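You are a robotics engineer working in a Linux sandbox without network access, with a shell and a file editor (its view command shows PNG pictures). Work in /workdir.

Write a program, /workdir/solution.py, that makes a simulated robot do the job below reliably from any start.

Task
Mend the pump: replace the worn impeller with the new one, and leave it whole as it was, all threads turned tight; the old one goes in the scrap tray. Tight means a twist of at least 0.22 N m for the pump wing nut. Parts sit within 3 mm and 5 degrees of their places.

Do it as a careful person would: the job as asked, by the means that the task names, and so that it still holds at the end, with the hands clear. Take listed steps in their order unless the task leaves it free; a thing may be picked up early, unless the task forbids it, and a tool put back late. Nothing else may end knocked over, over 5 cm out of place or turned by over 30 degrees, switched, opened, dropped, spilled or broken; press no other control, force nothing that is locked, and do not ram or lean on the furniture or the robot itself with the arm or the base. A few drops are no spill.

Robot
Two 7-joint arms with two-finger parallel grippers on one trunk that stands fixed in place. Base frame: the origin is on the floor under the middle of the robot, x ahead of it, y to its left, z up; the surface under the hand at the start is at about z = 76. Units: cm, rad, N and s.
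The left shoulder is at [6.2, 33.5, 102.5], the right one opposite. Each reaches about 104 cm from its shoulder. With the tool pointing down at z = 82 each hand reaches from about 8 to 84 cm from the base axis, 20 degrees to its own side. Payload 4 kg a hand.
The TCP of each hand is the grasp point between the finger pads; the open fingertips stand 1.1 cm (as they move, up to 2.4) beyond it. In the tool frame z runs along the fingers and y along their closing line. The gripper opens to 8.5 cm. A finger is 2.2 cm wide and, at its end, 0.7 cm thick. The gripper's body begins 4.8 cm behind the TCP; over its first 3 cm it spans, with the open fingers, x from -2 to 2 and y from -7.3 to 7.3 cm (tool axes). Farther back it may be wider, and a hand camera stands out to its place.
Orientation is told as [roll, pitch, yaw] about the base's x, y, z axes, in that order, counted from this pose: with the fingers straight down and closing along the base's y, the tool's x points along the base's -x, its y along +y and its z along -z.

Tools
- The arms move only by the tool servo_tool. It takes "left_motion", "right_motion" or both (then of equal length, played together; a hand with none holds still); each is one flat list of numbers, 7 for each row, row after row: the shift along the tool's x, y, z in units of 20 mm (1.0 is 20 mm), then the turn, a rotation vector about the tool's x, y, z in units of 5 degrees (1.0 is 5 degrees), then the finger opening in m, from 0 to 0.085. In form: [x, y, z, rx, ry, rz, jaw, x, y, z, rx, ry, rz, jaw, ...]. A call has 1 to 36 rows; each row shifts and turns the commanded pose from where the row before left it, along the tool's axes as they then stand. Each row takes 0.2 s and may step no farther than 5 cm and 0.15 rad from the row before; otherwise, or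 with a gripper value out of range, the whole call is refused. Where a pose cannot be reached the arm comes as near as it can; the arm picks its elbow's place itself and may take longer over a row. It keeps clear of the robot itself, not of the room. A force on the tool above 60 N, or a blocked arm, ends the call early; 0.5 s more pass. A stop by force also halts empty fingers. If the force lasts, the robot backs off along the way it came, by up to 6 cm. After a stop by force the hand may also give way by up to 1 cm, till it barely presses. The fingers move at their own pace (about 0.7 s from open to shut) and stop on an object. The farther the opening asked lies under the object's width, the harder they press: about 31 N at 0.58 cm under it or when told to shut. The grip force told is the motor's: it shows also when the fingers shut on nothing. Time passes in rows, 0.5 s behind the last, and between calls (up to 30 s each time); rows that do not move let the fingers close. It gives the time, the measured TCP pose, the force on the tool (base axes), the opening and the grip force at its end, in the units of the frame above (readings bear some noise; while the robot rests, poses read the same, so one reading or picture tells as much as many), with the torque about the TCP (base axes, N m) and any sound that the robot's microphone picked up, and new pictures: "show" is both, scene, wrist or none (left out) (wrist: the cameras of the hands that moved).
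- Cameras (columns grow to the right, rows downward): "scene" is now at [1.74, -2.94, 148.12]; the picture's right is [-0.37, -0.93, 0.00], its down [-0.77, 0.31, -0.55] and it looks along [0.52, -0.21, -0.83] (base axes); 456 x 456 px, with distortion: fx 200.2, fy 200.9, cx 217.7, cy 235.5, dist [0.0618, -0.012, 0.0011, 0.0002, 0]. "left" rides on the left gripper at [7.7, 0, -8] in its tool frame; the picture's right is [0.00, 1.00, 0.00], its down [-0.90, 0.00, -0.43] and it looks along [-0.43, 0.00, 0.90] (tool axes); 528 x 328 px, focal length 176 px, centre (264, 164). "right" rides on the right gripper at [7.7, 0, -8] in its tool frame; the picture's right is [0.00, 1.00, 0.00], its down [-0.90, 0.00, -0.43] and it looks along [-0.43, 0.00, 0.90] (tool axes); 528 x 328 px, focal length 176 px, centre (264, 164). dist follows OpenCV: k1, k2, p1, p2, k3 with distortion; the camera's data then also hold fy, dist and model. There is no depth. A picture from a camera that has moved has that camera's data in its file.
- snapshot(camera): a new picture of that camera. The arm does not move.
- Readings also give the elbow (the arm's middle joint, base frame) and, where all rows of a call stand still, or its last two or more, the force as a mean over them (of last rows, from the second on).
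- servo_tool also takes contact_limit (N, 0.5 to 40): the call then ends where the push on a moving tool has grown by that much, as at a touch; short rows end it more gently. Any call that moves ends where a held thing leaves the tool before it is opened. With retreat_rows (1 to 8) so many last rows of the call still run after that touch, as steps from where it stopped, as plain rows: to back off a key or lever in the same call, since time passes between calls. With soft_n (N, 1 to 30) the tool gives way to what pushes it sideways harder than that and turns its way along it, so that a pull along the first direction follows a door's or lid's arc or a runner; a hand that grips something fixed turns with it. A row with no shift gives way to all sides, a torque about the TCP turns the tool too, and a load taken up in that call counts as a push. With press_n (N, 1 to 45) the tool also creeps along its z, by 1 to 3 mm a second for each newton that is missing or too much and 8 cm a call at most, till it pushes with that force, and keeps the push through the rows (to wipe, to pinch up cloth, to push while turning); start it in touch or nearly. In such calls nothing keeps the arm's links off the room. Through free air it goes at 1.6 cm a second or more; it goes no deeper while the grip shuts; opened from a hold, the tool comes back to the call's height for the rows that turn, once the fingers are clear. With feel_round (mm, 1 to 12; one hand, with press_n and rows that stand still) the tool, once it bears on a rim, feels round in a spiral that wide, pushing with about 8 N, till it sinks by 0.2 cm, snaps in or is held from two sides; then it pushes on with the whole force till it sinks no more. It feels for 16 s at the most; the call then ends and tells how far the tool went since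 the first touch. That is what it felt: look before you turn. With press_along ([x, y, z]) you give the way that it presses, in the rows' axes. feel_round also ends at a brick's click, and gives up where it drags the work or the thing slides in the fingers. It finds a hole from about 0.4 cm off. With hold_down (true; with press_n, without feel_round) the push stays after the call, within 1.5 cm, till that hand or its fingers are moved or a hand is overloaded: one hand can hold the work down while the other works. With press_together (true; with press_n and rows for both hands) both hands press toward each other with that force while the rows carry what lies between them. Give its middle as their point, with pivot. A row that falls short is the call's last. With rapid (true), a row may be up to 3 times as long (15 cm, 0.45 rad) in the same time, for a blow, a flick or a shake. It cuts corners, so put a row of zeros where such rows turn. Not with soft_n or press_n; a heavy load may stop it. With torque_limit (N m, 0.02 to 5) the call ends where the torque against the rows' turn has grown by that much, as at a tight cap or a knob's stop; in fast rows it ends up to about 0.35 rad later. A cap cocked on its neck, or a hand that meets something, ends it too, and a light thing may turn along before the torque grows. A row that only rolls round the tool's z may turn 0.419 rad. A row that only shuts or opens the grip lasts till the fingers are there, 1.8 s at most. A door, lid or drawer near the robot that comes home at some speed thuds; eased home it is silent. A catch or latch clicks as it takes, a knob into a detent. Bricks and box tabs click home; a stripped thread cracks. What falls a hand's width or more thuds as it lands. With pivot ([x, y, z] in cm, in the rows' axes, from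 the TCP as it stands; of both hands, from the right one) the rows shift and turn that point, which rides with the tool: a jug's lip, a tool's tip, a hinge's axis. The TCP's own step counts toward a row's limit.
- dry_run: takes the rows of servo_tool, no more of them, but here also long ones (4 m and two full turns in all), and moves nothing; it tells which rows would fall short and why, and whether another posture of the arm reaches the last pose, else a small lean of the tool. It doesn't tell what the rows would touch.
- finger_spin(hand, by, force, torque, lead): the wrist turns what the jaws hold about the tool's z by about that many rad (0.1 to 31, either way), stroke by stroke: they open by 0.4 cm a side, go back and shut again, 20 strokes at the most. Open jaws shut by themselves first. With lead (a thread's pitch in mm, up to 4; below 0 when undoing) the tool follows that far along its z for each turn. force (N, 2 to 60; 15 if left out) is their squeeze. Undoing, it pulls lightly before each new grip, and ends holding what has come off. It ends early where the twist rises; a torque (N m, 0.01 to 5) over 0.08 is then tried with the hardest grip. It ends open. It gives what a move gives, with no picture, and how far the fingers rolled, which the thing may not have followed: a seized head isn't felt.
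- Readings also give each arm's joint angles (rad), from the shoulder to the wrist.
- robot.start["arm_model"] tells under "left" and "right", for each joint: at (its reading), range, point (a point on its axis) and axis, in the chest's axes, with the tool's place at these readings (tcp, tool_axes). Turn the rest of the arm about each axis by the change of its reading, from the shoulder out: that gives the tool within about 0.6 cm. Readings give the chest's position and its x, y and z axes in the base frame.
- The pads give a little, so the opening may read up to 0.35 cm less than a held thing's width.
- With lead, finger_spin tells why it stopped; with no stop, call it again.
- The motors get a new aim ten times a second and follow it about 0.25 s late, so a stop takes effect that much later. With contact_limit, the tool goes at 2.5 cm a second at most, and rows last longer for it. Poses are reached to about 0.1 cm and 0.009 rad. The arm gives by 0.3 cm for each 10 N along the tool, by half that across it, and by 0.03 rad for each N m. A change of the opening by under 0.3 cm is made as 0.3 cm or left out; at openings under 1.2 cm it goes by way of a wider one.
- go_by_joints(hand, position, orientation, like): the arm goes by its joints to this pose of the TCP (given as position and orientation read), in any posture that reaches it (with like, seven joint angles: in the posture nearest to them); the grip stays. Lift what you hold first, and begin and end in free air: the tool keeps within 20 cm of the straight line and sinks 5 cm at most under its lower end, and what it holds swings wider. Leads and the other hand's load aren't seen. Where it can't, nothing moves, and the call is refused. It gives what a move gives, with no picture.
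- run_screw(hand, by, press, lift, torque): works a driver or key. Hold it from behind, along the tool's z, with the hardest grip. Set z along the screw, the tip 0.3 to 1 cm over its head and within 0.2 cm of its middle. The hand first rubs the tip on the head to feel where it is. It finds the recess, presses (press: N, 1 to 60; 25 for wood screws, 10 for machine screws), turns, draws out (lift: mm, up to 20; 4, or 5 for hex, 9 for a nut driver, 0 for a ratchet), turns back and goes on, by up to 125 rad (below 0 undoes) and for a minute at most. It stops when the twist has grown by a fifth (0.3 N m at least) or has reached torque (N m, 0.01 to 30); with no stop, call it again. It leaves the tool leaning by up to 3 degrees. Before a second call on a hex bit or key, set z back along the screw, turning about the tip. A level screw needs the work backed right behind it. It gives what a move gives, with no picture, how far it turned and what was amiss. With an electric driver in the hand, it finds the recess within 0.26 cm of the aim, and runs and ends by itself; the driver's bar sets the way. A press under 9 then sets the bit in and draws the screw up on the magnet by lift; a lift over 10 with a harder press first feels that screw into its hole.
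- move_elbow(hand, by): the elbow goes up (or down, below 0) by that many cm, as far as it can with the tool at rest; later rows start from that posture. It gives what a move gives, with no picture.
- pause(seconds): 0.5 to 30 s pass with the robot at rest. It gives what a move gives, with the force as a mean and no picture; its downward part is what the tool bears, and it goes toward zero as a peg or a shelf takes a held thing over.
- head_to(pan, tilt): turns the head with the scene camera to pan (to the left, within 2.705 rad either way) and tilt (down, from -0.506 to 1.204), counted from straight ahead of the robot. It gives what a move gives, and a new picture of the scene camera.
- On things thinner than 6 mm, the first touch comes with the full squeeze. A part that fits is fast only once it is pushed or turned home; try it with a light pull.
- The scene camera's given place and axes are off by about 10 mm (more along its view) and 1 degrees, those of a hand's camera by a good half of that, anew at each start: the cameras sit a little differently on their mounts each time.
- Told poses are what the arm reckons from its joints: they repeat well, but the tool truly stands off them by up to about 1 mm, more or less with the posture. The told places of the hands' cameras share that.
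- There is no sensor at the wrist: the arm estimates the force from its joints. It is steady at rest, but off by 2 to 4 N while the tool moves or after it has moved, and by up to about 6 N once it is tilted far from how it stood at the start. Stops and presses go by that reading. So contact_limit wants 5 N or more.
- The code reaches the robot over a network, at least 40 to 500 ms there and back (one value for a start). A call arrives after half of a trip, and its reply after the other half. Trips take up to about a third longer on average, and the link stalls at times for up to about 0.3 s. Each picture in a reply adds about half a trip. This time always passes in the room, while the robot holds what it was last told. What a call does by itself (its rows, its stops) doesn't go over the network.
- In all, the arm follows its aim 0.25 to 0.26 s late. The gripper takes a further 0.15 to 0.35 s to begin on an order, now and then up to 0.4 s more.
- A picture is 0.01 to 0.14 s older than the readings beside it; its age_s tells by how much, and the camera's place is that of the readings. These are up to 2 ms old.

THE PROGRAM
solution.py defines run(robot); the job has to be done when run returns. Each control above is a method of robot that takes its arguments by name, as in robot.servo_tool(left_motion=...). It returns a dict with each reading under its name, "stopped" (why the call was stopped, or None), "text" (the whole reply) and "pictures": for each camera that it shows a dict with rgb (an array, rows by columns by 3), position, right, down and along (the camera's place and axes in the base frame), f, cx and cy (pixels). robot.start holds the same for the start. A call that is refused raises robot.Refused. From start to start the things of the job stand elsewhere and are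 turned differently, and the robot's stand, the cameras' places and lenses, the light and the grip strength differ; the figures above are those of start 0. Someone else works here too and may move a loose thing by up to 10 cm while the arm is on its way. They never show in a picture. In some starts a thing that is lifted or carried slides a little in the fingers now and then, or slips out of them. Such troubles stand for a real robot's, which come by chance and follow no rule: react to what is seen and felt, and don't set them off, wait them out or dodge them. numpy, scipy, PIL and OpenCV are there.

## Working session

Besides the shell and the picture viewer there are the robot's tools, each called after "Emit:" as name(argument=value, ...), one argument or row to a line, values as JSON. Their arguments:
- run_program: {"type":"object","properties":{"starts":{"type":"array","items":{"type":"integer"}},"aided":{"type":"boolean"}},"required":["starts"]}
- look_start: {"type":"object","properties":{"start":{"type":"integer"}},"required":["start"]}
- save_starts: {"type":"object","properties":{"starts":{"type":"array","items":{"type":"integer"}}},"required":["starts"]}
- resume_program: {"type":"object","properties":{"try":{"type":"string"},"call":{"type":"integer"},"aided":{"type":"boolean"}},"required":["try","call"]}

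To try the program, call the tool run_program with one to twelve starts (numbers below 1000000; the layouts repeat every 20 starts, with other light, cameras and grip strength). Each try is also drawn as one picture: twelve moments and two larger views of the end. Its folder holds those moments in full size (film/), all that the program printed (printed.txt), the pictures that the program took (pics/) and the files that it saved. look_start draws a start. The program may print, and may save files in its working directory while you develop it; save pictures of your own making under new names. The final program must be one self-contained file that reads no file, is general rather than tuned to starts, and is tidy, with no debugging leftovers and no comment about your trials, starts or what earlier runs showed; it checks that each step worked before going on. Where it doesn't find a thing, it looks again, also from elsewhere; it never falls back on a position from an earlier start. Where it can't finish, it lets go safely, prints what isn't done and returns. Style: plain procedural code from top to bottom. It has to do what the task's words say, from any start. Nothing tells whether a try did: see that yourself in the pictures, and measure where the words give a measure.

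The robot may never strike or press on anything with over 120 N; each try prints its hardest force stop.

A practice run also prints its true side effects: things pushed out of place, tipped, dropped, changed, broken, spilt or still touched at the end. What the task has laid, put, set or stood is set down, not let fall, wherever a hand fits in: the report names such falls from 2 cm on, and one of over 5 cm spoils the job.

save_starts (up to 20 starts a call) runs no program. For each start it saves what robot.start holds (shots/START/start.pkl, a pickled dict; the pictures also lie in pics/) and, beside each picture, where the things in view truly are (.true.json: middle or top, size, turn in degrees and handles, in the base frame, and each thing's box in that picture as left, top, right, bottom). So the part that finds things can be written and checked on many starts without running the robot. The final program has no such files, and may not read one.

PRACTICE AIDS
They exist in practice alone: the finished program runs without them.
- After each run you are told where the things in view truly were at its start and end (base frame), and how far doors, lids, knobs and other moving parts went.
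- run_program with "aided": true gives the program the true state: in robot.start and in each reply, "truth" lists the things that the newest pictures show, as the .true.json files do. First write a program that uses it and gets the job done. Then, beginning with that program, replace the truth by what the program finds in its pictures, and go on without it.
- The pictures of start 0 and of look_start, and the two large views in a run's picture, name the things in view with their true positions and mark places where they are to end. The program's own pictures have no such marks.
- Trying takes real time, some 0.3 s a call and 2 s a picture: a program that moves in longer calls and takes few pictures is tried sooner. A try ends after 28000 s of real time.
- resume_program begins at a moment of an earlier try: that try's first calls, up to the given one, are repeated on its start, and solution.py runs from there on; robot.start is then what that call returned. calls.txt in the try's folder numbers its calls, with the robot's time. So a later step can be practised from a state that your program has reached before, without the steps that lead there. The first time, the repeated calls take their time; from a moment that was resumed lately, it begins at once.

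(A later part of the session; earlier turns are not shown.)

```bash
cd /workdir; cat src/b_see.py src/c_move.py
```

```text
# ---------------------------------------------------------------- seeing

def tool_pose(reading):
    angles = Rotation.from_euler('xyz', reading['right_orientation'])
    return np.array(reading['right_position'], float), angles.as_matrix() @ DOWN


def view_of(reading):
    """The hand camera's picture in a reply, with all that is needed to measure in it."""
    picture = reading['pictures']['right']
    tool = tool_pose(reading)
    axes = Rotation.from_matrix(np.c_[picture['right'], picture['down'], picture['along']])
    return dict(rgb=picture['rgb'].astype(np.float32), tool=tool, jaw=reading['right_width'],
                camera=(tool[0] + tool[1] @ CAMERA, axes.as_matrix()), focus=picture['f'],
                centre=np.array([picture['cx'], picture['cy']]), held=state.get('held'))


def camera_pose(view, mount=None):
    mount = state['mount'] if mount is None else mount
    return chain(view['camera'], (mount[:3], turn(mount[3:])))


def project(view, points, mount=None):
    position, axes = camera_pose(view, mount)
    seen = (points - position) @ axes
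    return seen[..., :2] / np.maximum(seen[..., 2:], 0.5) * view['focus'] + view['centre']


def pixel_size(view, point):
    return np.linalg.norm(camera_pose(view)[0] - point) / view['focus']


def sample(image, pixels):
    return map_coordinates(image, [pixels[..., 1], pixels[..., 0]], order=1, mode='nearest')


def yellowness(rgb):
    red, green, blue = rgb[..., 0], rgb[..., 1], rgb[..., 2]
    return 200 * (green - blue - np.maximum(0, red - 2 * green)) / (green + blue + 14)


def shaded(view, part, blur):
    """A grey picture in which the part is brighter than what lies round it."""
    rgb = cv2.GaussianBlur(view['rgb'], (0, 0), blur)
    if is_nut(part):
        return np.maximum(yellowness(rgb), 0.7 * state['wood'])
    return (rgb @ np.float32(part['shade']).T).min(axis=-1)


def is_brass(view, points):
    """Whether the picture is clearly yellower at these points than the bench is."""
    return np.median(sample(shaded(view, NUTS[0], 0.5), project(view, points))) > 1.35 * state['wood']


def in_sight(view, points):
    """Which points lie in the picture and are not hidden by the fingers or by what they hold."""
    pixels = project(view, points)
    seen = np.all((pixels > 3) & (pixels < np.array(view['rgb'].shape[1::-1]) - 4), axis=-1)
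    eye = place(inverse(view['tool']), camera_pose(view)[0])
    ray = place(inverse(view['tool']), points) - eye
    for x in np.linspace(-1.2, 1.2, 5):
        share = (x - eye[0]) / np.minimum(ray[..., 0], -1e-6)
        y, z = abs(eye[1] + share * ray[..., 1]), eye[2] + share * ray[..., 2]
        beside = y - view['jaw'] / 2
        finger = (beside > -0.12) & (beside < 2.5 - 0.55 * z) & (z < FINGERTIP + 0.12)
        seen &= ~((share < 1) & (finger | (z < -4)))
    if view['held']:
        depth = view['held']['grip']
        passing = eye + ray * ((depth - eye[2]) / np.maximum(ray[..., 2:], 1e-6))
        behind = np.hypot(passing[..., 0], passing[..., 1]) < view['held']['radius'] + 0.4
        seen &= ~(behind & (eye[2] + ray[..., 2] > depth + 1.5))
    return seen


def silhouette(view, solids, pose):
    """Points on the outline of convex pieces, and the outline's normals in the picture."""
    hulls, points, normals, owners = [], [], [], []
    for number, corners in enumerate(solids):
        pixels = project(view, place(pose, corners))
        order = cv2.convexHull(pixels.astype(np.float32), returnPoints=False)[:, 0]
        side = np.roll(pixels[order], -1, axis=0) - pixels[order]
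        out = np.c_[side[:, 1], -side[:, 0]] / (np.linalg.norm(side, axis=1)[:, None] + 1e-9)
        hulls.append((out, (out * pixels[order]).sum(1)))
        for a, b, normal in zip(corners[order], corners[np.roll(order, -1)], out):
            count = max(1, round(np.linalg.norm(b - a) / 0.16))
            points += [a + (b - a) * (k + 0.5) / count for k in range(count)]
            normals += [normal] * count
            owners += [number] * count
    points, normals, owners = np.array(points), np.array(normals), np.array(owners)
    pixels = project(view, place(pose, points))
    free = np.ones(len(points), bool)
    for number, (out, offset) in enumerate(hulls):
        free &= (owners == number) | ((pixels @ out.T - offset).max(1) > 0.5)
    return points[free], normals[free]


def contour(view, part, pose):
    """The part's edge points, in its own frame, and their outward normals in the picture."""
    if is_nut(part):
        return silhouette(view, part['solids'], pose)
    edges = part['edges']
    if 'outline' in part and tilt_of(pose) > LEANING:
        edges = UPTURNED_EDGES if tilt_of(pose) > UPTURNED else LEANING_EDGES
    eye = place(inverse(pose), camera_pose(view)[0])
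    points, out = edges[:, :3].copy(), edges[:, 3:6]
    facing = ((eye - points) * out).sum(1) > 0
    points[facing, 2] = edges[facing, 6]
    useful = np.isfinite(points[:, 2])
    points, out = points[useful], out[useful]
    pixels, along, outside = (project(view, place(pose, points + 0.01 * step))
                              for step in (0, np.cross(UP, out), out))
    normals = (along - pixels)[:, ::-1] * [1, -1]
    normals *= np.sign((normals * (outside - pixels)).sum(1))[:, None]
    return points, normals / (np.linalg.norm(normals, axis=1)[:, None] + 1e-9)


def match_edges(view, part, pose, reach):
    """For each edge point in sight, the edge in the picture within reach pixels of it.

    Gives the points, the pixels found, the normals, and whether each edge is a clear one.
    """
    points, normals = contour(view, part, pose)
    seen = in_sight(view, place(pose, points))
    points, normals = points[seen], normals[seen]
    pixels = project(view, place(pose, points))
    steps = np.arange(-reach - 1.5, reach + 1.51, 0.5)
    profile = sample(shaded(view, part, 0.6), pixels[:, None] + steps[:, None] * normals[:, None])
    drop, steps = profile[:, :-2] - profile[:, 2:], steps[1:-1]
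    best = 1 + np.argmax((drop * np.exp(-0.5 * (steps / reach) ** 2))[:, 1:-1], axis=1)
    before, peak, after = (drop[np.arange(len(best)), best + k] for k in (-1, 0, 1))
    fine = np.clip(0.5 * (before - after) / np.minimum(before - 2 * peak + after, -1e-6), -1, 1)
    return points, pixels + (steps[best] + 0.5 * fine)[:, None] * normals, normals, peak > 2.5


def misfit(view, pose, matches, mount=None):
    points, pixels, normals, clear = matches
    return ((project(view, place(pose, points), mount) - pixels) * normals).sum(1)[clear]


def rough(part):
    """The part without its fine details, which mislead a fit that is still far off."""
    return dict(part, edges=part['outline']) if 'outline' in part else part


def refine(view, part, pose, give):
    """Fit the part's edges to the picture; gives the pose and the share of edges that agree.

    give tells how far the pose may be off: three shifts and three turns, in the tool's axes.
    """
    axes, give = view['tool'][1], np.array(give)

    def moved(change):
        return pose[0] + axes @ change[:3], turn(axes @ change[3:]) @ pose[1]

    change = np.zeros(6)
    for reach in (5, 3, 2, 1.5, 1.5):
        matches = match_edges(view, rough(part) if reach > 2 else part, moved(change), reach)
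        if matches[3].sum() < 16:
            return pose, 0.0
        for _ in range(4):
            errors = misfit(view, moved(change), matches)
            slope = np.array([misfit(view, moved(change + 1e-4 * step), matches) - errors
                              for step in np.eye(6)]).T / 1e-4
            weighted = slope.T / (1 + (errors / (reach / 4)) ** 2)
            change -= np.linalg.solve(weighted @ slope + np.diag(give ** -2.0),
                                      weighted @ errors + change / give ** 2)
    pose = moved(change)
    matches = match_edges(view, part, pose, 2.5)
    agreeing = np.sum(abs(misfit(view, pose, matches)) < max(0.8, 0.085 / pixel_size(view, pose[0])))
    return pose, agreeing / max(40, len(matches[0]), 0.5 * len(contour(view, part, pose)[0]))


def sweep(view, part, pose, span, swing):
    """The best of all poses up to span cm aside of this one and up to swing rad round from it."""
    pixel = pixel_size(view, pose[0])
    step = max(1.5 * pixel, span / 10)
    image = shaded(view, part, 0.6 * step / pixel)
    slopes = [cv2.Sobel(image, -1, *order) * step / pixel / 8 for order in ((1, 0), (0, 1))]
    line = step * np.arange(-np.ceil(span / step), np.ceil(span / step) + 1)
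    shifts = np.array([[x, y, 0] for x in line for y in line])
    count = 2 * int(np.ceil(swing * max(part['radius'], 1.7) / step / 2)) + 1
    best = (-np.inf, pose)
    for angle in swing * (np.arange(count) * 2 + 1 - count) / count:
        turned = lying(part, middle_of(part, pose), lowest(part, pose), spin(angle) @ pose[1])
        points, normals = contour(view, rough(part), turned)
        points = place(turned, points) + shifts[:, None]
        pixels = project(view, points)
        drop = -sum(sample(slope, pixels) * normal for slope, normal in zip(slopes, normals.T))
        seen = in_sight(view, points)
        scores = (seen * drop / (abs(drop) + 8)).sum(1) / (seen.sum(1) + 0.2 * len(normals))
        if scores.max() > best[0]:
            best = scores.max(), (turned[0] + shifts[scores.argmax()], turned[1])
    return best[1]


def level_grid(centre, half, step):
    line = np.arange(-half, half + step / 2, step)
    return centre + np.stack(np.meshgrid(line, line, [0.0]), axis=-1)[:, :, 0]


def blobs(view, part, centre, span, count=6):
    """The points up to span cm from centre that look most like the part's middle, by size and colour."""
    radius = part['radius']
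    step = min(0.5, radius / 4)
    grid = level_grid(centre, span + 2 * radius, step)
    seen = in_sight(view, grid).astype(np.float32)
    image = shaded(view, dict(part, shade=part['blob']) if 'blob' in part else part, 0.7)
    image = sample(image, project(view, grid)) * seen

    def mean(mask):
        mask = mask.astype(np.float32) / mask.sum()
        share = cv2.filter2D(seen, -1, mask)
        return np.where(share > 0.4, cv2.filter2D(image, -1, mask) / (share + 1e-6), np.nan)

    x, y = level_grid(np.zeros(3), 2 * radius, step).T[:2] / radius
    distance = np.hypot(x, y)
    ring = (distance > 1.15) & (distance < 1.15 + 1 / max(radius, 1.2))
    brightest = np.fmax.reduce([mean(ring & (side > 0.7 * distance)) for side in (x, y, -x, -y)])
    score = np.nan_to_num(mean(distance < 0.9) - (mean(ring) + brightest) / 2)
    score[np.linalg.norm(grid - centre, axis=-1) > span] = 0
    found = []
    while len(found) < count and score.max() > 10:
        found.append(grid.reshape(-1, 3)[score.argmax()])
        score[np.linalg.norm(grid - found[-1], axis=-1) < max(radius, 2)] = 0
    return found


# How far off a guess may be: for a part on level ground, before the camera is calibrated,
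# for a part that may lie askew, and for a part or a nut in the fingers.
LEVEL = (2, 2, 0.08, 0.004, 0.004, 1)
UNSURE = (2, 2, 2, 0.02, 0.02, 1)
ASKEW = (2, 2, 2, 0.2, 0.2, 1)
HELD = (0.5, 0.1, 0.3, 0.02, 0.06, 0.3)
HELD_NUT = (0.5, 0.01, 0.01, 0.01, 0.04, 0.1)
GOOD = 0.5                                   # the share of agreeing edges that tells a true fit


def fit(view, part, guess, span, swing, give=LEVEL):
    return refine(view, part, sweep(view, part, guess, span, swing), give)


def doubt_about(view, nut, pose):
    """What speaks against a nut's fit: its colour, an unlikely way to lie, or being the other nut."""
    inside = np.concatenate([(corners + corners.mean(0)) / 2 for corners in nut['solids']])
    middle, level = middle_of(nut, pose), lowest(nut, pose) - BENCH
    on_boss = apart(middle, state['pump'][0]) < 2.8
    if not is_brass(view, place(pose, inside)) or on_boss != (level > PLATE + 1):
        return np.inf
    other, = (state['at'][other['name']] for other in NUTS if other is not nut)
    pixels = project(view, middle_of(nut, other)) - project(view, middle)
    if np.linalg.norm(pixels) * pixel_size(view, middle) < 1.5:
        return np.inf if other[0][2] > BENCH + RIM else 0.25
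    return (0.4 if level > RIM else 0.15) * (tilt_of(pose) > 2.6)


def is_credible(part, pose, quality):
    """Whether the fit is good enough, and shows the part in a way in which it can lie."""
    if quality <= part.get('good', GOOD) or pose[0][0] < FRONT - 1:
        return False
    if is_nut(part) or tilt_of(pose) < LEANING:
        return True
    return (part is COVER and state['calibrated'] and quality > 0.58
            and lowest(part, pose) > BENCH - 1 and apart(pose[0], state['pump'][0]) > 4)


def rests(part, guess):
    """The axes with which the part may lie on the guess's level."""
    if is_nut(part):
        return NUT_RESTS
    upturned = [turn([PI, 0, 0])] if part is COVER and lowest(part, guess) < BENCH + 1 else []
    return [spin(yaw_of(guess))] + upturned


def spot(view, part, guesses, span):
    """The part's pose up to span cm from a guessed one and on about the same level, or None."""
    gives = [LEVEL] if state['calibrated'] else [UNSURE]
    if state['calibrated'] and 'grip' in part and not is_nut(part):
        gives.append(ASKEW)
    trials = [(guess, 0.8 if span else 2.0, 0.15) for guess in guesses]
    for guess in guesses if span else []:
        for point in blobs(view, part, middle_of(part, guess), span):
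            for axes in rests(part, guess):
                swing = part['period'] / 2 if abs(axes[2, 2]) > 0.9 else PI
                trials.append((lying(part, point, lowest(part, guess), axes), 0.4 + 0.4 * part['radius'], swing))
    best, merit = None, 0.0
    for start, shift, swing in trials:
        start = sweep(view, part, start, shift, swing)
        for give in gives:
            pose, quality = refine(view, part, start, give)
            doubt = doubt_about(view, part, pose) if is_nut(part) else 0.05 * (give is ASKEW)
            if is_credible(part, pose, quality) and quality - doubt > merit + 0.05:
                best, merit = pose, quality - doubt
        if merit > 0.8:
            break
    note('spot', view, part, best or guesses[0], merit)
    return best
# ---------------------------------------------------------------- moving
# The wrist serves hand yaws from about -5.4 to 0.2. Nuts are turned between LOW and HIGH.

MID_YAW = -2.6
HIGH = -1.2
LOW = HIGH - PI
CARRY = BENCH + 21.0                         # the TCP's height that clears the pump
FAR = 61.0                                   # beyond this x the upright hand gets near the wall's fittings


def tool():
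    return tool_pose(state['reading'])


def hand_yaw(pose):
    axes = pose[1] @ DOWN
    return wrap(np.arctan2(axes[1, 0] - axes[0, 1], axes[0, 0] + axes[1, 1]), 2 * PI, MID_YAW)


def hand_at(point, z, yaw, lean=(0, 0, 0)):
    return np.array([point[0], point[1], z]), turn(lean) @ spin(yaw) @ DOWN


def pitched(yaw, pitch):
    """The tool's axes when it is swung about its closing line; a positive pitch lifts the camera."""
    return spin(yaw) @ turn([0, pitch, 0]) @ DOWN


def backed(hand, by):
    return hand[0] - by * hand[1][:, 2], hand[1]


def row(shift=(0, 0, 0), rotation=(0, 0, 0), jaw=None):
    jaw = state['jaw'] if jaw is None else jaw
    return [*(np.array(shift) / 2), *(np.array(rotation) / np.radians(5)), jaw / 100]


def rows_between(start, end, step=4.0, jaw=None, swing=0.135):
    """Rows for a straight move, with the yaw kept within the wrist's range."""
    yaws = np.array([hand_yaw(start), hand_yaw(end)])
    leans = np.array([Rotation.from_matrix(pose[1] @ DOWN @ spin(-yaw)).as_rotvec()
                      for pose, yaw in zip((start, end), yaws)])
    turning = np.hypot(yaws[1] - yaws[0], np.linalg.norm(leans[1] - leans[0]))
    count = int(np.ceil(max(np.linalg.norm(end[0] - start[0]) / step, turning / swing, 1)))
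    rows, last = [], start
    for share in np.arange(1, count + 1) / count:
        mix = np.array([1 - share, share])
        point = mix @ np.array([start[0], end[0]])
        pose = hand_at(point, point[2], mix @ yaws, mix @ leans)
        shift, rotation = chain(inverse(last), pose)
        rows.append(row(shift, Rotation.from_matrix(rotation).as_rotvec(), jaw))
        last = pose
    return rows


def roll_rows(angle, sink=0.0, jaw=None, step=0.4):
    """Rows that change the hand's yaw by angle, turning about the tool's axis."""
    count = int(np.ceil(abs(angle) / step)) or 1
    return [row((0, 0, sink / count), (0, 0, -angle / count), jaw)] * count


def motion(rows):
    return [float(value) for values in rows for value in values]


def play(rows, look=False, **options):
    """Run rows on the right arm; tells whether a contact or torque limit ended them."""
    for first in range(0, len(rows), 36):
        part = rows[first:first + 36]
        show = 'wrist' if look and first + 36 >= len(rows) else 'none'
        reading = state['robot'].servo_tool(right_motion=motion(part), show=show, **options)
        state.update(reading=reading, jaw=part[-1][6] * 100)
        stopped = reading['stopped'] or ''
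        if 'asked' in stopped:
            return True
        if stopped or 'out of reach' in reading['text']:
            raise Mishap(stopped or 'a pose was out of reach')
    return False


def go(*poses, step=4.0, jaw=None, **options):
    """Move through the poses, starting from where the tool is measured to be."""
    rows = []
    for start, end in zip((tool(),) + poses, poses):
        rows += rows_between(start, end, step, jaw)
    return play(rows, **options)


def above(pose):
    """The pose clear of the pump over this one; near the wall's fittings the hand keeps its lean."""
    z = CARRY
    if state['held']:
        z = max(z, BENCH + BOSS_TOP + 0.5 - lowest(state['held'], chain((np.zeros(3), DOWN), state['hold'])))
    if pose[0][2] >= z:
        return pose
    if pose[0][0] > FAR + 1:
        return np.r_[backed(pose, z - pose[0][2])[0][:2], z], pose[1]
    return hand_at(pose[0], z, hand_yaw(pose))


def route_to(pose):
    """The way that rises clear of the pump, crosses over, and ends at the pose or above it."""
    route = [above(tool()), above(pose)]
    for point, axes in list(route):
        if point[0] > FAR + 1:
            route.insert(-1, (np.r_[FAR, point[1:]], axes))
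    return route


def travel(pose, jaw=None):
    go(*route_to(pose), jaw=jaw)


def in_reach(pose):
    """Whether the arm could travel over to the pose and come down to it."""
    poses = [tool(), *route_to(pose), pose]
    rows = [values for start, end in zip(poses, poses[1:]) for values in rows_between(start, end, 20, swing=0.5)]
    return 'short' not in state['robot'].dry_run(right_motion=motion(rows))['text']


def settle(pose):
    """Go to the pose and correct what is left, in free air."""
    for _ in range(4):
        go(pose)
        shift, rotation = chain(inverse(pose), tool())
        if np.hypot(*shift[:2]) < 0.035 and Rotation.from_matrix(rotation).magnitude() < 0.007:
            break


def sink(pose, jaw=None):
    """Go down to the pose, wary of what may be in the way; tells whether it got there."""
    for limit in (8, 12):
        if not go(pose, step=0.5, jaw=jaw, contact_limit=limit):
            return True
    return tool()[0][2] < pose[0][2] + 0.25


def bear_down(pose):
    """Lower the held part until it bears; gives the height left over the pose where it should."""
    for limit in (5, 7):
        before = tool()[0][2]
        go(raised(pose, -0.45), step=0.2, contact_limit=limit)
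        gap = tool()[0][2] - pose[0][2]
        if gap < 0.3 or before - tool()[0][2] < 0.15:
            break
    return gap


def set_jaw(opening):
    play([row(jaw=opening)] * 2)
    return state['reading']['right_width']


def look():
    play([row()], look=True)
    return view_of(state['reading'])


def ease_arm(point):
    """Take the posture with the elbow up that leaves the wrist its widest range of yaw."""
    try:
        state['reading'] = state['robot'].go_by_joints(
            hand='right', position=[float(value) for value in point],
            orientation=[0.0, 0.0, -PI / 2], like=[-0.1, 0.4, -0.4, 1.2, 0.15, 1.55, 1.2])
    except state['robot'].Refused:
        travel(hand_at(point, point[2], -PI / 2))


def park_left_hand():
    reading = state['reading']
    axes = Rotation.from_euler('xyz', reading['left_orientation']).as_matrix() @ DOWN
    shift = axes.T @ (np.array([38, 40, 112]) - reading['left_position'])
    count = int(np.ceil(np.linalg.norm(shift) / 4)) or 1
    state['reading'] = state['robot'].servo_tool(left_motion=motion([row(shift / count, jaw=8.5)] * count))
```

```bash
cd /workdir; cat src/d_job.py | head -420
```

```text
# ---------------------------------------------------------------- finding things

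def look_down(point, z, yaw):
    """A view of the point from above; with a part in the hand, from beside it."""
    if state['held']:
        point = point - spin(yaw) @ DOWN @ [CAMERA[0] + 1, 0, 0]
    travel(hand_at([min(point[0], FAR), point[1]], z, yaw))
    return look()


def find(part, guess, yaw, z=CARRY + 1):
    """The part's pose on the guess's level: it is looked for round the guess, then all over the bench."""
    lookouts = [(guess[0], z, yaw, 13), (guess[0], z + 10, -PI / 2, 18)]
    for side in (-PI / 2, -3 * PI / 2):
        for y in sorted((-48, -30, -12, 6), key=lambda y: abs(y - guess[0][1])):
            lookouts.append((np.array([51, y, guess[0][2]]), z + 6, side, 26))
    for point, z, yaw, span in lookouts:
        pose = spot(look_down(point, z, yaw), part, [(point, guess[1])], span)
        if pose:
            return pose
    raise Trouble(f"the {part['name']} is nowhere to be seen")


def on_pump(height, along=0.0):
    """The pose at that height over the bench, so far along the line of the studs."""
    return chain(state['pump'], (np.array([along, 0, height]), np.eye(3)))


def pump_yaw(side=0):
    """The hand's yaw across the line of the studs, or with the camera over the stud on that side."""
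    return np.clip(yaw_of(state['pump']) - (1 + side) * PI / 2, -5.0, 0.0)


def find_pump(top, yaw, z=CARRY + 1):
    """Measure anew where the pump stands, by its top: the cover or the open housing."""
    for _ in range(3):
        guess = on_pump(RIM)
        pose = find(top, guess, yaw, z)
        state['pump'] = standing(pose[0], BENCH, wrap(yaw_of(pose), PI, yaw_of(guess)))
        if apart(pose[0], guess[0]) < 1.5:
            break
    return view_of(state['reading'])


def fit_mount(sightings, cover):
    """The camera's true seat on the hand and the cover's pose that best explain all views."""
    def errors(values):
        pose = standing(values[6:], values[8], values[9])
        return np.concatenate([misfit(view, pose, matches, values[:6]) for view, matches in sightings]
                              + [values[:6] / [0.5, 0.5, 1.2, 0.015, 0.015, 0.015],
                                 [(values[8] - BENCH - RIM) / 0.02]])

    result = least_squares(errors, np.r_[state['mount'], cover[0], yaw_of(cover)], loss='soft_l1', f_scale=0.3)
    values = result.x
    return values[:6], standing(values[6:], values[8], values[9]), np.median(abs(result.fun))


def calibrate():
    """Find the pump, and learn from several views of its cover how the camera truly sits."""
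    cover = standing([50, -22], BENCH + RIM)
    for _ in range(4):
        state['mount'] = np.zeros(6)
        for z in (CARRY + 11, CARRY + 5):
            seen = find(COVER, cover, -PI / 2, z)
            cover = standing(seen[0], BENCH + RIM, wrap(yaw_of(seen), PI, -PI / 2))
        sightings = []
        for x, y, z, yaw, lean in ((0, 0, 5, -PI / 2, 0), (-3, 3, 0, -0.3, 0), (3, 3, 0, -PI / 2, 0),
                                   (-4, -3, 0, -PI, 0), (0, -2, 1, -PI, 0.3), (0, 2, 1, -PI, -0.3),
                                   (-3, -3, 0, -3 * PI / 2, 0)):
            travel(hand_at(cover[0] + [x, y, 0], CARRY + z, yaw, (lean, 0, 0)))
            view = look()
            pose, quality = fit(view, COVER, cover, 1.2, 0.1, UNSURE)
            note('cal', view, COVER, pose, quality)
            if quality > GOOD:
                sightings.append((view, match_edges(view, COVER, pose, 1.5)))
                state['mount'], cover, error = fit_mount(sightings, cover)
        if len(sightings) >= 5 and error < 0.35:
            state.update(calibrated=True, pump=standing(cover[0], BENCH, yaw_of(cover)))
            say('mount', state['mount'], error, len(sightings))
            return
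    raise Trouble('the pump could not be measured')


def survey():
    """Note where all things are, and map where the bench round the pump is bare."""
    at = state['at']
    at.update({nut['name']: on_pump(PLATE, nut['side'] * STUD) for nut in NUTS})
    at.update({COVER['name']: on_pump(RIM), WORN['name']: on_pump(SEAT)})
    view = look_down(state['pump'][0] + [3, 0, 0], CARRY + 12, -0.1)
    grid = level_grid(state['pump'][0], 45, 0.5)
    red, green, blue = (sample(view['rgb'][..., k], project(view, grid)) + 1 for k in range(3))
    wood = (red > 1.05 * green) & (red < 1.65 * green) & (green > 1.2 * blue) & in_sight(view, grid)
    state['wood'] = np.median(sample(yellowness(view['rgb']), project(view, grid[wood])))
    wood = cv2.medianBlur(wood.astype(np.uint8), 5)
    state['bare'] = grid, 0.5 * cv2.distanceTransform(wood, cv2.DIST_L2, 5)
    for part in (TRAY, NEW):
        at[part['name']] = spot(view, part, [state['pump']], 32) or find(part, state['pump'], -PI / 2)


def free_places(part):
    """Bare places for the part, near the hand and within easy reach, each with its cost."""
    grid, clearance = state['bare']
    for other in PARTS:
        if other is not part:
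            distance = np.linalg.norm((grid - state['at'][other['name']][0])[..., :2], axis=-1)
            clearance = np.minimum(clearance, distance - other['radius'] - 1)
    from_pump, from_hand, from_shoulder = (np.linalg.norm((grid - point)[..., :2], axis=-1)
                                           for point in (state['pump'][0], tool()[0], SHOULDER))
    ahead = grid[..., 0] - state['pump'][0][0]
    faults = [part['radius'] + 3.5 - clearance, 15 + part['radius'] - from_pump,
              -9 - ahead, grid[..., 0] - (FAR - 4), from_shoulder - 63]
    cost = 0.3 * from_hand + 0.1 * abs(ahead + 2) + 6 * np.maximum(0, faults).sum(0)
    places = []
    for _ in range(30):
        places.append((cost.min(), grid.reshape(-1, 3)[cost.argmin()]))
        cost[np.linalg.norm(grid - places[-1][1], axis=-1) < 4] = np.inf
    return places


def may_be_on_pump(part):
    point = state['at'][part['name']][0]
    return apart(point, state['pump'][0]) < 16 + 1.5 * part['radius'] and point[2] > BENCH + SEAT - 2


def outer_yaw(point):
    """The hand's yaw that has the camera on the side of the point that faces away from the pump."""
    outward = point - state['pump'][0]
    return np.clip(wrap(np.arctan2(outward[1], outward[0]) - PI, 2 * PI, MID_YAW), -4.9, -0.1)


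def spot_on_pump(part, yaw):
    view = look_down(state['pump'][0], CARRY + 1, yaw)
    pose = spot(view, part, [on_pump(height) for height in part['perches']], STUD if is_nut(part) else 12)
    return pose if pose and pose[0][2] > BENCH + SEAT - 2 else None


def spot_leaning_cover(near):
    """The cover's pose where it leans on the pump or hangs on a stud, its strainer outward."""
    def tipped(angle, distance, height, tilt):
        return chain(state['pump'], (spin(angle) @ [0, -distance, height], spin(angle) @ turn([tilt, 0, 0])))

    for side in sorted(PI / 2 * np.arange(4), key=lambda side: apart(tipped(side, 9, 0, 0)[0], near)):
        guesses = [tipped(side + more, 8.8, 5.6, 1.15) for more in (0, 0.33, -0.33, 0.66, -0.66)]
        guesses += [tipped(side, 6.1, 12.6, tilt) for tilt in (1.4, 1.15)]
        point = tipped(side, 10, 0, 0)[0]
        pose = spot(look_down(point, CARRY + 3, outer_yaw(point)), COVER, guesses, 0)
        if pose and tilt_of(pose) > LEANING:
            return pose
    return None


def locate(part):
    """Where the part now lies, on the pump or on the bench."""
    guess, pose = state['at'][part['name']], None
    if may_be_on_pump(part):
        pose = spot_on_pump(part, pump_yaw(-1)) or spot_on_pump(part, pump_yaw(1))
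    if part is COVER and not pose and apart(guess[0], state['pump'][0]) < (26 if guess[0][2] > BENCH + 2 else 13):
        pose = spot_leaning_cover(guess[0])
    if pose and is_nut(part):
        pose = spot_on_pump(part, outer_yaw(pose[0])) or pose
    pose = pose or find(part, lying(part, guess[0], BENCH, spin(yaw_of(guess))), outer_yaw(guess[0]))
    state['at'][part['name']] = pose
    return pose


# ---------------------------------------------------------------- handling parts
# A hold is the pose of the held part in the tool's frame.

SHOULDER = np.array([6.2, -33.5, 102.5])
# The hand as balls in the tool's frame: x, y, z and radius. A finger's y counts from its pad.
FINGER = np.array([[-0.75, 0.35, 2.1, 0.45], [0, 0.35, 2.1, 0.45], [0.75, 0.35, 2.1, 0.45],
                   [0, 0.9, 0.3, 1.2], [0, 1.9, -2, 2.0]])
BODY = np.array([[0, 5, -5.5, 3.0], [0, -5, -5.5, 3.0], [0, 0, -10, 4.5], [0, 0, -15, 5.0],
                 [7.7, 0, -9, 3.5], [0, 0, -23, 6.0]])


def obstacles(part):
    """The pump and the other parts as upright cylinders: x, y and z of the top, and the radius."""
    pump = np.array([[0, 0, PLATE if is_nut(part) else SEAT + 1.5, 6.3], [1.5, 7.5, 12.5, 3.0],
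                     [STUD, 0, STUD_TOP, 0.4], [-STUD, 0, STUD_TOP, 0.4],
                     [STUD, 0, RIM, 1.1], [-STUD, 0, RIM, 1.1]])
    cylinders = list(np.c_[place(state['pump'], pump[:, :3]), pump[:, 3]])
    for other in PARTS:
        if other is not part:
            pose, (radius, height) = state['at'][other['name']], other['bulk']
            cylinders.append([*middle_of(other, pose)[:2], lowest(other, pose) + height, radius])
    return np.array(cylinders)


def awkwardness(hand, opening, cylinders):
    """A cost for how far the hand would cut into the cylinders or the bench's back, or overreach."""
    finger = FINGER + [0, opening / 2, 0, 0]
    balls = np.concatenate([finger, finger * [1, -1, 1, 1], BODY])
    centres = place(hand, balls[:, :3])
    offset = centres[:, None] - cylinders[:, :3]
    beside, over = np.hypot(offset[..., 0], offset[..., 1]) - cylinders[:, 3], offset[..., 2]
    distance = np.hypot(np.maximum(0, beside), np.maximum(0, over)) + np.minimum(0, np.maximum(beside, over))
    from_back = 0.8 * (FAR + np.minimum(3 + 0.7 * (centres[:, 2] - BENCH), 13) - centres[:, 0])
    stretch = np.linalg.norm(backed(hand, 39)[0] - SHOULDER) - 71
    return (15 * np.maximum(0, balls[:, 3] - distance.min(1)).sum()
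            + 3 * np.maximum(0, balls[:, 3] - from_back).sum()
            + 2 * max(0, stretch) + 0.1 * abs(hand_yaw(hand) - MID_YAW))


def easiest(options):
    """Of options that begin with a cost and a pose of the hand, the cheapest that the arm can reach."""
    for option in sorted(options, key=lambda option: option[0]):
        if -5.1 < hand_yaw(option[1]) < 0.05 and in_reach(option[1]):
            return option[1:]
    raise Trouble('a part is out of reach')


def righting_pitch(hold):
    """The pitch, as far as the bench allows it, at which the held part is upright."""
    return np.clip(np.arctan2(hold[1][0, 2], -hold[1][2, 2]), -0.52, 1.2)


def ear_grips(pose):
    """The grips on an upturned cover, like those of body_grips: by an ear, leaning away from it."""
    for side in (0, PI):
        axes = pitched(yaw_of(pose) + side + PI, -0.6)
        yield 0, (place(pose, spin(side) @ [STUD, 0, 0.25]) - axes @ [-0.65, 0, FINGERTIP - 1], axes), 3.8, False


def body_grips(part, pose):
    """The grips on a part: their cost, the hand's pose and opening, and whether the grip is the plain one.

    A nut that has tipped over is best taken by its wing tips, so that a swing of the hand stands it up again.
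    """
    tipped, frame = tilt_of(pose) > 0.5, pose
    if tipped and is_nut(part):
        frame = standing(place(pose, 1.3 * UP), lowest(part, pose) - 0.33, yaw_of(pose))
    for angle in part['across'] + np.arange(0, 2 * PI - 0.01, PI / 6 if tipped or is_nut(part) else part['period']):
        on_tips = abs(np.sin(angle)) * is_nut(part)
        opening = part['opening'] + min(1.8, 2.6 * on_tips + 0.8 * tipped)
        for pitch, shift in ((0, 0), (0, 0.6), (0, -0.6), (-0.25, 0.6), (0.25, -0.6), (-0.52, 0.8), (0.52, -0.8)):
            axes = pitched(angle, pitch)
            height = part['grip'] - FINGERTIP + (1.1 - abs(shift)) * abs(np.sin(pitch))
            hand = chain(frame, (height * UP - axes @ [shift, 0, FINGERTIP], axes))
            cost = 2 * np.arccos(min(1, -hand[1][2, 2])) + 0.5 * abs(shift)
            if tipped and is_nut(part):
                hold = chain(inverse(hand), pose)
                left_over = tilt_of(chain((hand[0], pitched(0, righting_pitch(hold))), hold))
                cost += 9 * max(0.6, left_over) + 2 * abs(np.cos(angle))
            else:
                cost += 2 * on_tips
            yield cost, hand, opening, not tipped and shift == 0 and on_tips < 0.1


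def plan_grip(part, pose, failed):
    """The best grip on the part, leaning or shifted where something is in the way, and unlike the failed ones."""
    cylinders, options = obstacles(part), []
    upturned = part is COVER and tilt_of(pose) > UPTURNED
    for cost, hand, opening, plain in ear_grips(pose) if upturned else body_grips(part, pose):
        cost += (awkwardness(hand, opening, cylinders) + awkwardness(backed(hand, 5), opening, cylinders)) / 2
        cost += 12 * sum(np.linalg.norm(hand[0] - point) < 2.5 and abs(hand[1][:, 1] @ axes[:, 1]) > 0.93
                         for point, axes in failed)
        options.append((cost, hand, opening, plain))
    return easiest(options)


def is_gripped(part):
    return part['width'] - 0.3 < state['reading']['right_width'] < part['width'] + 0.6


def check_grip(part):
    if not is_gripped(part):
        raise Mishap(f"the {part['name']} is not in the fingers")


def see_hold(part, hold):
    """Measure anew how the part sits in the fingers."""
    view = look()
    check_grip(part)
    pose, quality = refine(view, part, chain(view['tool'], hold), HELD_NUT) if is_nut(part) else fit(
        view, part, chain(view['tool'], hold), 1.0, 0.25, HELD)
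    note('held', view, part, pose, quality)
    return chain(inverse(view['tool']), pose) if quality > 0.35 else hold


def let_go(part, hold):
    """Open the fingers and rise straight off the part."""
    state['at'][part['name']] = chain(tool(), hold)
    state['held'] = None
    set_jaw(max(part['opening'], state['reading']['right_width'] + 1.4))
    go(raised(tool(), 4))


def approach(part):
    """Bring the open hand round the part, following it if it has moved; gives the hold and its kind."""
    pose, failed = locate(part), list(state['tried'])
    hand, opening, plain = plan_grip(part, pose, failed)
    for _ in range(4):
        state['tried'].append(hand)
        travel(backed(hand, 4 if plain else 8), opening)
        if not (plain or sink(backed(hand, 8))) or not sink(backed(hand, 4)):
            break
        before = hand
        if not (may_be_on_pump(part) if is_nut(part) else tilt_of(pose) > LEANING):
            pose = spot(look(), part, [pose], 3)
            if not pose:
                break
            state['at'][part['name']] = pose
            hand, opening, plain = plan_grip(part, pose, failed)
        shift, rotation = chain(inverse(before), hand)
        if np.linalg.norm(shift) < 2 and Rotation.from_matrix(rotation).magnitude() < 0.3:
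            set_jaw(opening)
            settle(backed(hand, 4))
            if sink(hand) or (not plain and np.linalg.norm(tool()[0] - hand[0]) < 0.7):
                return chain(inverse(tool()), pose), plain
            break
        go(backed(tool(), 4))
    raise Mishap(f"the fingers do not get round the {part['name']}")


def pick_up(part):
    """Lift the part from wherever it lies; gives the hold, and whether the grip is the plain one."""
    hold, plain = approach(part)
    if set_jaw(0) < 0.25 or (plain and not is_gripped(part)):
        raise Mishap(f"the fingers missed the {part['name']}")
    state.update(held=part, hold=(hold[0] * [1, 0, 1], hold[1]), tried=[])
    withdrawn = raised if apart(tool()[0], state['pump'][0]) < 8 else backed
    go(withdrawn(tool(), 4 if plain else 8), step=1)
    return (see_hold(part, state['hold']) if plain else state['hold']), plain


def fetch(part):
    """Take the part in the plain grip, first setting it down where that is possible; gives the hold."""
    for _ in range(5):
        hold, plain = pick_up(part)
        if plain:
            return hold
        park(part, hold)
    raise Mishap(f"the {part['name']} cannot be taken upright")


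def resting_hand(part, hold, axes, point, level):
    """The hand's pose with these axes that sets the held part down on that level over the point."""
    pose = chain((np.zeros(3), axes), hold)
    settled = pose[0] - part['radius'] * np.tan(tilt_of(pose) / 2) * pose[1][:, 2]
    corners = np.array([[-1.1, 0, FINGERTIP], [1.1, 0, FINGERTIP]]) @ axes[2]
    return np.r_[(point - settled)[:2], level - min(lowest(part, pose), *corners)], axes


def resting_options(part, hold, point, level, lean=0.0):
    """The poses of the hand, each with its cost, that set the held part down upright at the point."""
    cylinders = obstacles(part)
    hands = [resting_hand(part, hold, turn([0, -lean, 0]) @ pitched(yaw, righting_pitch(hold)), point, level)
             for yaw in (-0.05, -PI / 2, -PI, -3 * PI / 2)]
    return [(awkwardness(hand, part['opening'], cylinders), hand) for hand in hands]


def lay_over(hold):
    """Lower the cover, which stands on its far ear, backwards onto the bench like a page that is turned."""
    hand = tool()
    ears = place(chain(hand, hold), np.array([[STUD, 0, 0], [-STUD, 0, 0]]))
    reach = np.diff(ears[ears[:, 2].argsort()], axis=0)[0] * 1.07
    go(*[(hand[0] + turn(angle * hand[1][:, 1]) @ reach - reach, hand[1]) for angle in (0.25, 0.5, 0.75, 1.0)], step=1)


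def park(part, hold):
    """Stand the held part on a bare place of the bench."""
    options = [(cost + more, hand) for cost, point in free_places(part)
               for more, hand in resting_options(part, hold, point, BENCH)]
    for _ in range(4):
        hand, = easiest(options)
        travel(hand)
        if sink(raised(hand, 2)) and bear_down(hand) < 1.3:
            if part is COVER and tilt_of(chain(hand, hold)) > 1:
                lay_over(hold)
            let_go(part, hold)
            return
        options = [option for option in options if apart(option[1][0], hand[0]) > part['radius'] + 4]
    raise Trouble(f"there is no room for the {part['name']}")


def hand_for(part, hold, target, yaw):
    """The hand's pose, near this yaw, that puts the held part at the target."""
    hand = chain(target, inverse(hold))
    more = wrap(hand_yaw(hand), part['period'], yaw) - hand_yaw(hand)
    return chain((target[0], spin(more) @ target[1]), inverse(hold))


def seat(part, hold, height, hover):
    """Lower the held part onto the pump until it sits at that height, and let go of it."""
    nudges = [(0, 0, 0), (0, 0, 0), (1, 0, 0), (-1, 0, 0), (0, 1, 0), (0, -1, 0), (0, 0, 1), (0, 0, -1)]
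    for attempt, (x, y, angle) in enumerate(nudges):
        if attempt in (2, 4, 6):
            find_pump(HOUSING, pump_yaw(), CARRY + 3)
        target = chain(on_pump(height), standing([0.12 * x, 0.12 * y], 0, 0.1 * angle * part['slack']))
        if attempt % 2 == 0:
            travel(hand_for(part, hold, target, pump_yaw()))
        if not sink(raised(hand_for(part, hold, target, pump_yaw()), hover)):
            break
        hold = see_hold(part, hold)
        hand = hand_for(part, hold, target, pump_yaw())
        settle(raised(hand, hover))
        gap = bear_down(hand)
        say('seat', part['name'], attempt, round(gap, 2))
        if gap < 0.6:
            let_go(part, hold)
            return
        go(raised(tool(), hover - gap), step=1)
    raise Mishap(f"the {part['name']} does not go into its place")


def sits(part, height, top):
    """Whether the part is seen to sit squarely at that height on the pump."""
    view = find_pump(top, pump_yaw())
    pose, quality = fit(view, part, on_pump(height), 0.3, 0.15, (1, 1, 1, 0.05, 0.05, 1))
    note('sits', view, part, pose, quality)
    shift, rotation = chain(inverse(on_pump(height)), pose)
    return quality > GOOD and all(abs(shift) < (0.25, 0.25, 0.6)) and Rotation.from_matrix(rotation).magnitude() < 0.06


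def install(part, height, hover, top):
    """Put the part in its place on the pump, whose top then is the given one; tells whether it sits."""
    if not may_be_on_pump(part):
        find_pump(HOUSING, pump_yaw())
    seat(part, fetch(part), height, hover)
```

```bash
cd /workdir; cat src/d_job.py | tail -n +421; cat src/z_dev.py; cat dev/x2.py; cat dev/build.sh
```

```text
    return sits(part, height, top)


def free_hand():
    """Empty the hand, rise, and bring the arm back into its easy posture."""
    part = state['held']
    if part and set_jaw(0) > 0.25:
        go(backed(tool(), 2), step=1)
        park(part, state['hold'])
    elif part:
        state['at'][part['name']] = standing(tool()[0], tool()[0][2])
        state['held'] = None
    if state['jaw'] == 0:
        set_jaw(min(state['reading']['right_width'] + 1.4, 8.5))
    if tool()[0][2] < CARRY - 1 or tool()[0][0] > FAR + 1:
        with suppress(Mishap):
            go(backed(tool(), 6))
        travel(hand_at(np.minimum(tool()[0], FAR), CARRY, hand_yaw(tool())))
    ease_arm(state['pump'][0] + [-5, -5, 28])
    set_jaw(8.5)


def until_done(step, *arguments):
    """Repeat a step until it has worked."""
    for _ in range(10):
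        try:
            free_hand()
            if step(*arguments):
                return
        except Mishap as mishap:
            say('MISHAP', step.__name__, str(mishap)[:70], state['reading']['right_position'], state['reading']['right_width'])
            pass
    raise Trouble('a step failed again and again')


# ---------------------------------------------------------------- the nuts

CLEAR = 4.4                                  # the opening that passes round a nut's wings
TWIST = 0.47                                 # N m read at the wrist: safely above the 0.22 asked for


def nut_on_stud(nut):
    """Look at the nut's stud; gives the yaw of the wings on it, or None if it is bare."""
    view = find_pump(COVER, pump_yaw(nut['side']))
    guess = on_pump(PLATE + 0.2, nut['side'] * STUD)
    if not is_brass(view, place(guess, arc([0, 0, 0.85], 0.55, 24)[:, :3])):
        return None
    pose, quality = fit(view, nut, guess, 0.2, PI / 2, (0.1, 0.1, 0.4, 0.004, 0.004, 1))
    note('nut on', view, nut, pose, quality)
    return yaw_of(pose)


def twist():
    return state['reading']['right_wrist_torque'][2]


def comes_free():
    """Pull a little more and more on the nut in the fingers, until it follows or holds the hand back."""
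    start = tool()[0][2]
    for pulls in range(1, 7):
        play([row((0, 0, -0.17)), row(), row()])
        say(' pull', round(tool()[0][2] - start, 2), state['reading']['right_force'][2])
        if state['reading']['right_force'][2] < -4:
            break
        if tool()[0][2] - start > 0.5:
            return True
    play([row((0, 0, 0.17 * pulls))])
    return False


def grip_on_stud(nut, yaw, height=2.75):
    """Come down round the nut on its stud and take it by the wings; gives the wrist's idle twist."""
    stud = on_pump(PLATE, nut['side'] * STUD)[0]
    if tool()[0][2] > stud[2] + 5:
        travel(hand_at(stud, stud[2], yaw), CLEAR)
    else:
        play([row(jaw=CLEAR)] * 2 + roll_rows(yaw - hand_yaw(tool()), jaw=CLEAR))
    if not sink(hand_at(stud, stud[2] + height, yaw)):
        raise Mishap('something is in the way of the nut')
    idle = twist()
    set_jaw(0)
    check_grip(nut)
    return idle


def lift_off(nut):
    """Lift the loose nut off its stud and stand it on the bench."""
    state.update(held=nut, hold=(np.array([0, 0, 2.55]), DOWN))
    go(raised(tool(), 3), step=1)
    park(nut, state['hold'])


def unscrew(nut, wings):
    """Turn the nut, half a turn a stroke, until it is loose in the fingers.

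    A loose nut that is turned back jams on its stud, so the last strokes are slow and wary.
    """
    for stroke in range(24):
        done = state['strokes'][nut['name']]
        late = done >= 8
        yaw = wrap(wings, PI, HIGH - PI / 2 - 0.7)
        grip_on_stud(nut, yaw, 2.7 + min(0.4, 0.04 * done))
        if late and stroke == 0 and comes_free():
            return
        if late:
            play(roll_rows(HIGH - yaw, -0.12, step=0.2), torque_limit=0.5)
        else:
            play(roll_rows(HIGH - yaw, -0.05))
        check_grip(nut)
        state['strokes'][nut['name']] += 1
        if late and comes_free():
            say('free after', done + 1)
            return
        wings = hand_yaw(tool())
    raise Mishap('the nut does not come off')


def start_nut(nut, hold):
    """Set the held nut on its stud and turn it until its thread has caught."""
    nudges = [(0, 0), (0, 0), (1, 0), (-1, 0), (0, 1), (0, -1)]
    for attempt, nudge in enumerate(nudges):
        if attempt in (2, 4):
            find_pump(COVER, pump_yaw())
        stud = on_pump(STUD_TOP - 0.2, nut['side'] * STUD)[0] + 0.12 * np.r_[nudge, 0]
        axes = pitched(-0.5, 0)
        if attempt % 2 == 0:
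            travel((stud - axes @ hold[0], axes))
        if not sink(raised((stud - axes @ hold[0], axes), 1.2)):
            break
        hold = see_hold(nut, hold)
        axes = pitched(-0.5, righting_pitch(hold))
        hand = stud - axes @ hold[0], axes
        settle(raised(hand, 1.2))
        gap = bear_down(hand)
        see_hold(nut, hold)  # DEV
        say('start', attempt, round(gap, 2), hold[0])
        if gap > 0.45:
            hold = hold[0] + [0, 0, gap - 0.2], hold[1]
        elif gap > -0.35:
            state['at'][nut['name']] = stud, np.eye(3)
            state['held'] = None
            count = int(np.ceil((hand_yaw(tool()) - LOW) / 0.14))
            rotation = tool()[1].T @ UP * (LOW - hand_yaw(tool())) / count
            play([row(rotation=rotation)] * count, press_n=4, pivot=[float(value) for value in hold[0]])
            check_grip(nut)
            if not comes_free():
                return
            state['held'] = nut
        go(raised(tool(), 1.5), step=1)
    raise Mishap('the nut does not catch its thread')


def turn_down(idle):
    """Turn the gripped nut to the end of the stroke, slowly once it bears; tells whether it got tight."""
    for _ in range(40):
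        left = hand_yaw(tool()) - LOW
        if twist() - idle > 0.22 or state['reading']['right_width'] > 1.4:
            play(roll_rows(-min(left, 0.1)) + [row()] * 2)
        else:
            play(roll_rows(-left, 0.05 * left / PI, step=0.2), torque_limit=0.35)
        say('  felt', round(twist() - idle, 2), state['reading']['right_width'], round(hand_yaw(tool()) - LOW, 2))
        if twist() - idle >= TWIST or hand_yaw(tool()) < LOW + 0.06:
            break
    return twist() - idle >= TWIST


def tighten(nut):
    """Run the nut down, half a turn a stroke, until the wrist feels it tight."""
    for stroke in range(24):
        idle = grip_on_stud(nut, wrap(hand_yaw(tool()), PI, LOW + PI / 2 + 0.6))
        if turn_down(idle):
            loaded = twist()
            set_jaw(CLEAR)
            say('  open', stroke, loaded, twist())
            if loaded - twist() > TWIST - 0.1:
                go(raised(tool(), 4))
                return
    raise Mishap('the nut does not get tight')


# ---------------------------------------------------------------- the job

def clear_off_pump(nut):
    """Move the nut to the bench if it has fallen onto the pump; tells whether it had."""
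    if locate(nut)[0][2] > BENCH + SEAT:
        park(nut, pick_up(nut)[0])
        return True
    return False


def take_off_nut(nut):
    wings = nut_on_stud(nut)
    if wings is not None:
        unscrew(nut, wings)
        lift_off(nut)
    else:
        clear_off_pump(nut)
    return True


def take_off_cover():
    park(COVER, fetch(COVER))
    return True


def find_tray():
    state['at'][TRAY['name']] = find(TRAY, state['at'][TRAY['name']], -PI / 2)
    return state['at'][TRAY['name']]


def scrap_worn_impeller():
    tray = find_tray()
    hold = fetch(WORN)
    for _ in range(4):
        lean = np.clip((tray[0][0] - FAR) / 35, 0, 0.47)
        hand, = easiest(resting_options(WORN, hold, tray[0], BENCH + 0.4, lean))
        travel(hand)
        if sink(backed(hand, 4)):
            view = look()
            seen, quality = fit(view, TRAY, tray, 1.5, 0.1)
            note('tray', view, TRAY, seen, quality)
            if quality > 0.4 and apart(seen[0], tray[0]) < 1.6 and bear_down(hand) < 1.3:
                let_go(WORN, hold)
                tray = find_tray()
                pose = spot(view_of(state['reading']), WORN, [raised(tray, 0.4)], 3)
                return pose is not None and all(abs(chain(inverse(tray), pose)[0][:2]) < (3.0, 1.8))
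        tray = find_tray()
    raise Mishap('the worn impeller could not be set down in the tray')


def put_in_new_impeller():
    return install(NEW, SEAT, 2.8, HOUSING)


def put_on_cover():
    return install(COVER, RIM, 1.9, COVER)


def put_on_nut(nut):
    wings = nut_on_stud(nut)
    if wings is not None:
        grip_on_stud(nut, wrap(wings, PI, MID_YAW))
        if comes_free():
            lift_off(nut)
            return False
    elif may_be_on_pump(nut) and clear_off_pump(nut):
        return False
    elif nut is NUTS[0] and not sits(COVER, RIM, COVER):
        put_on_cover()
        return False
    else:
        start_nut(nut, fetch(nut))
    tighten(nut)
    return nut_on_stud(nut) is not None


def run(robot):
    state.update(robot=robot, reading=robot.start, jaw=8.5, held=None, calibrated=False, at={},
                 tried=[], strokes={nut['name']: 0 for nut in NUTS})
    steps = [(take_off_nut, NUTS[0]), (take_off_nut, NUTS[1]), (take_off_cover,), (scrap_worn_impeller,),
             (put_in_new_impeller,), (put_on_cover,), (put_on_nut, NUTS[0]), (put_on_nut, NUTS[1])]
    try:
        park_left_hand()
        ease_arm([46, -26, 112])
        calibrate()
        survey()
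        while steps:
            until_done(*steps[0])
            steps.pop(0)
        free_hand()
        print('The pump is mended.')
    except (Trouble, Mishap) as trouble:
        print(f'Stopped: {trouble}. Not done:', ', '.join(step[0].__name__.replace('_', ' ') for step in steps))
        try:
            free_hand()
        except (Trouble, Mishap):
            print('The hand could not be brought clear.')


# ---- development only
import pickle, traceback
np.set_printoptions(precision=2, suppress=True, linewidth=200)
LOG, SHOTS, NOTES = [], [], []
def say(*a, quiet=False):
    line = '%d %s' % (state['reading']['t'], ' '.join(str(x) for x in a)); LOG.append(line)
def note(tag, view, part, pose, quality):
    NOTES.append(dict(tag=tag, shot=len(SHOTS) - 1, part=part['name'], pose=pose, quality=quality, mount=state['mount'].copy()))
    say('  ', tag, '#%d' % (len(SHOTS) - 1), part['name'], pose[0], round(np.degrees(yaw_of(pose)), 1), round(np.degrees(tilt_of(pose)), 1), 'q%.2f' % quality)
_look, _run = look, run
def look():
    v = _look(); r = state['reading']
    SHOTS.append(dict(tag='', cam='right', pic=r['pictures']['right'], held=state['held'] and state['held']['name'], mount=state['mount'].copy(), r={k: x for k, x in r.items() if k not in ('pictures', 'text')}))
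    return v
class Spy:
    def __init__(s, robot): s.robot = robot; s.n = 0
    def __getattr__(s, k):
        f = getattr(s.robot, k)
        if k in ('start', 'Refused'): return f
        def g(**kw):
            r = f(**kw); s.n += 1
            heard = [l for l in r['text'].split('\n') if 'heard' in l]
            if 'right_position' in r:
                LOG.append('      c%d t%d %s %s F%s T%s w%s q%s %s %s' % (s.n, r['t'], r['right_position'], r['right_orientation'], np.round(r['right_force']).astype(int), r['right_wrist_torque'][2], r['right_width'], np.round(r['right_joint angles'], 1)[[0, 2, 6]], (r['stopped'] or '')[:75], heard or ''))
            return r
        return g
def run(robot):
    try: _run(Spy(robot))
    except Exception: LOG.append(traceback.format_exc()); print(traceback.format_exc()[-600:])
    open('log.txt', 'w').write('\n'.join(LOG)); pickle.dump(SHOTS, open('shots.pkl', 'wb')); pickle.dump(NOTES, open('notes.pkl', 'wb'))

# ---- experiment: let go of things in mid-carry
_play, _look2 = play, look
X = dict(rng=None, count={}, watch=None)
def play(rows, look=False, **options):
    part = state['held']
    if X['rng'] is None: X['rng'] = np.random.default_rng(int(1000 * sum(state['robot'].start['right_position'])) + SEED)
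    if part and 'press_n' not in options and X['count'].get(part['name'], 0) < LIMIT.get(part['name'], 2):
        pose = tool()
        for k, r in enumerate(rows[:-2]):
            pose = chain(pose, (np.array(r[:3]) * 2, turn(np.array(r[3:6]) * np.radians(5))))
            d = apart(pose[0], state['pump'][0]); step = np.linalg.norm(r[:3]) * 2
            p = step * (0.045 if d < 13 else 0.008) * (pose[0][2] > 84)
            if k < 30 and X['rng'].random() < p:
                X['count'][part['name']] = X['count'].get(part['name'], 0) + 1; X['watch'] = part
                wide = min(0.085, state['reading']['right_width'] / 100 + 0.015)
                _play(rows[:max(0, k - 1)] + [r[:6] + [wide] for r in rows[max(0, k - 1):k + 3]], **options)
                _play([row()] * 2)
                raise Mishap('FORCED %s at %s' % (part['name'], (pose[0] - state['pump'][0]).round(1)))
    return _play(rows, look, **options)
def look():
    v = _look2()
    if X['watch']:
        key = X['watch']['name'].split()[-1] if 'impeller' not in X['watch']['name'] else X['watch']['name'].split()[0]
        say('TRUTH', [((np.array(t['centre']) - state['pump'][0]).round(1).tolist(), t['yaw'], t['tilt']) for t in state['reading'].get('truth', []) if key in t['name'] and 'centre' in t])
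        X['watch'] = None
    return v
cd /workdir; cat src/a_head.py src/b_see.py src/c_move.py src/d_job.py src/z_dev.py > solution.py; python3 -m pyflakes solution.py 2>/dev/null || python3 -m py_compile solution.py
```

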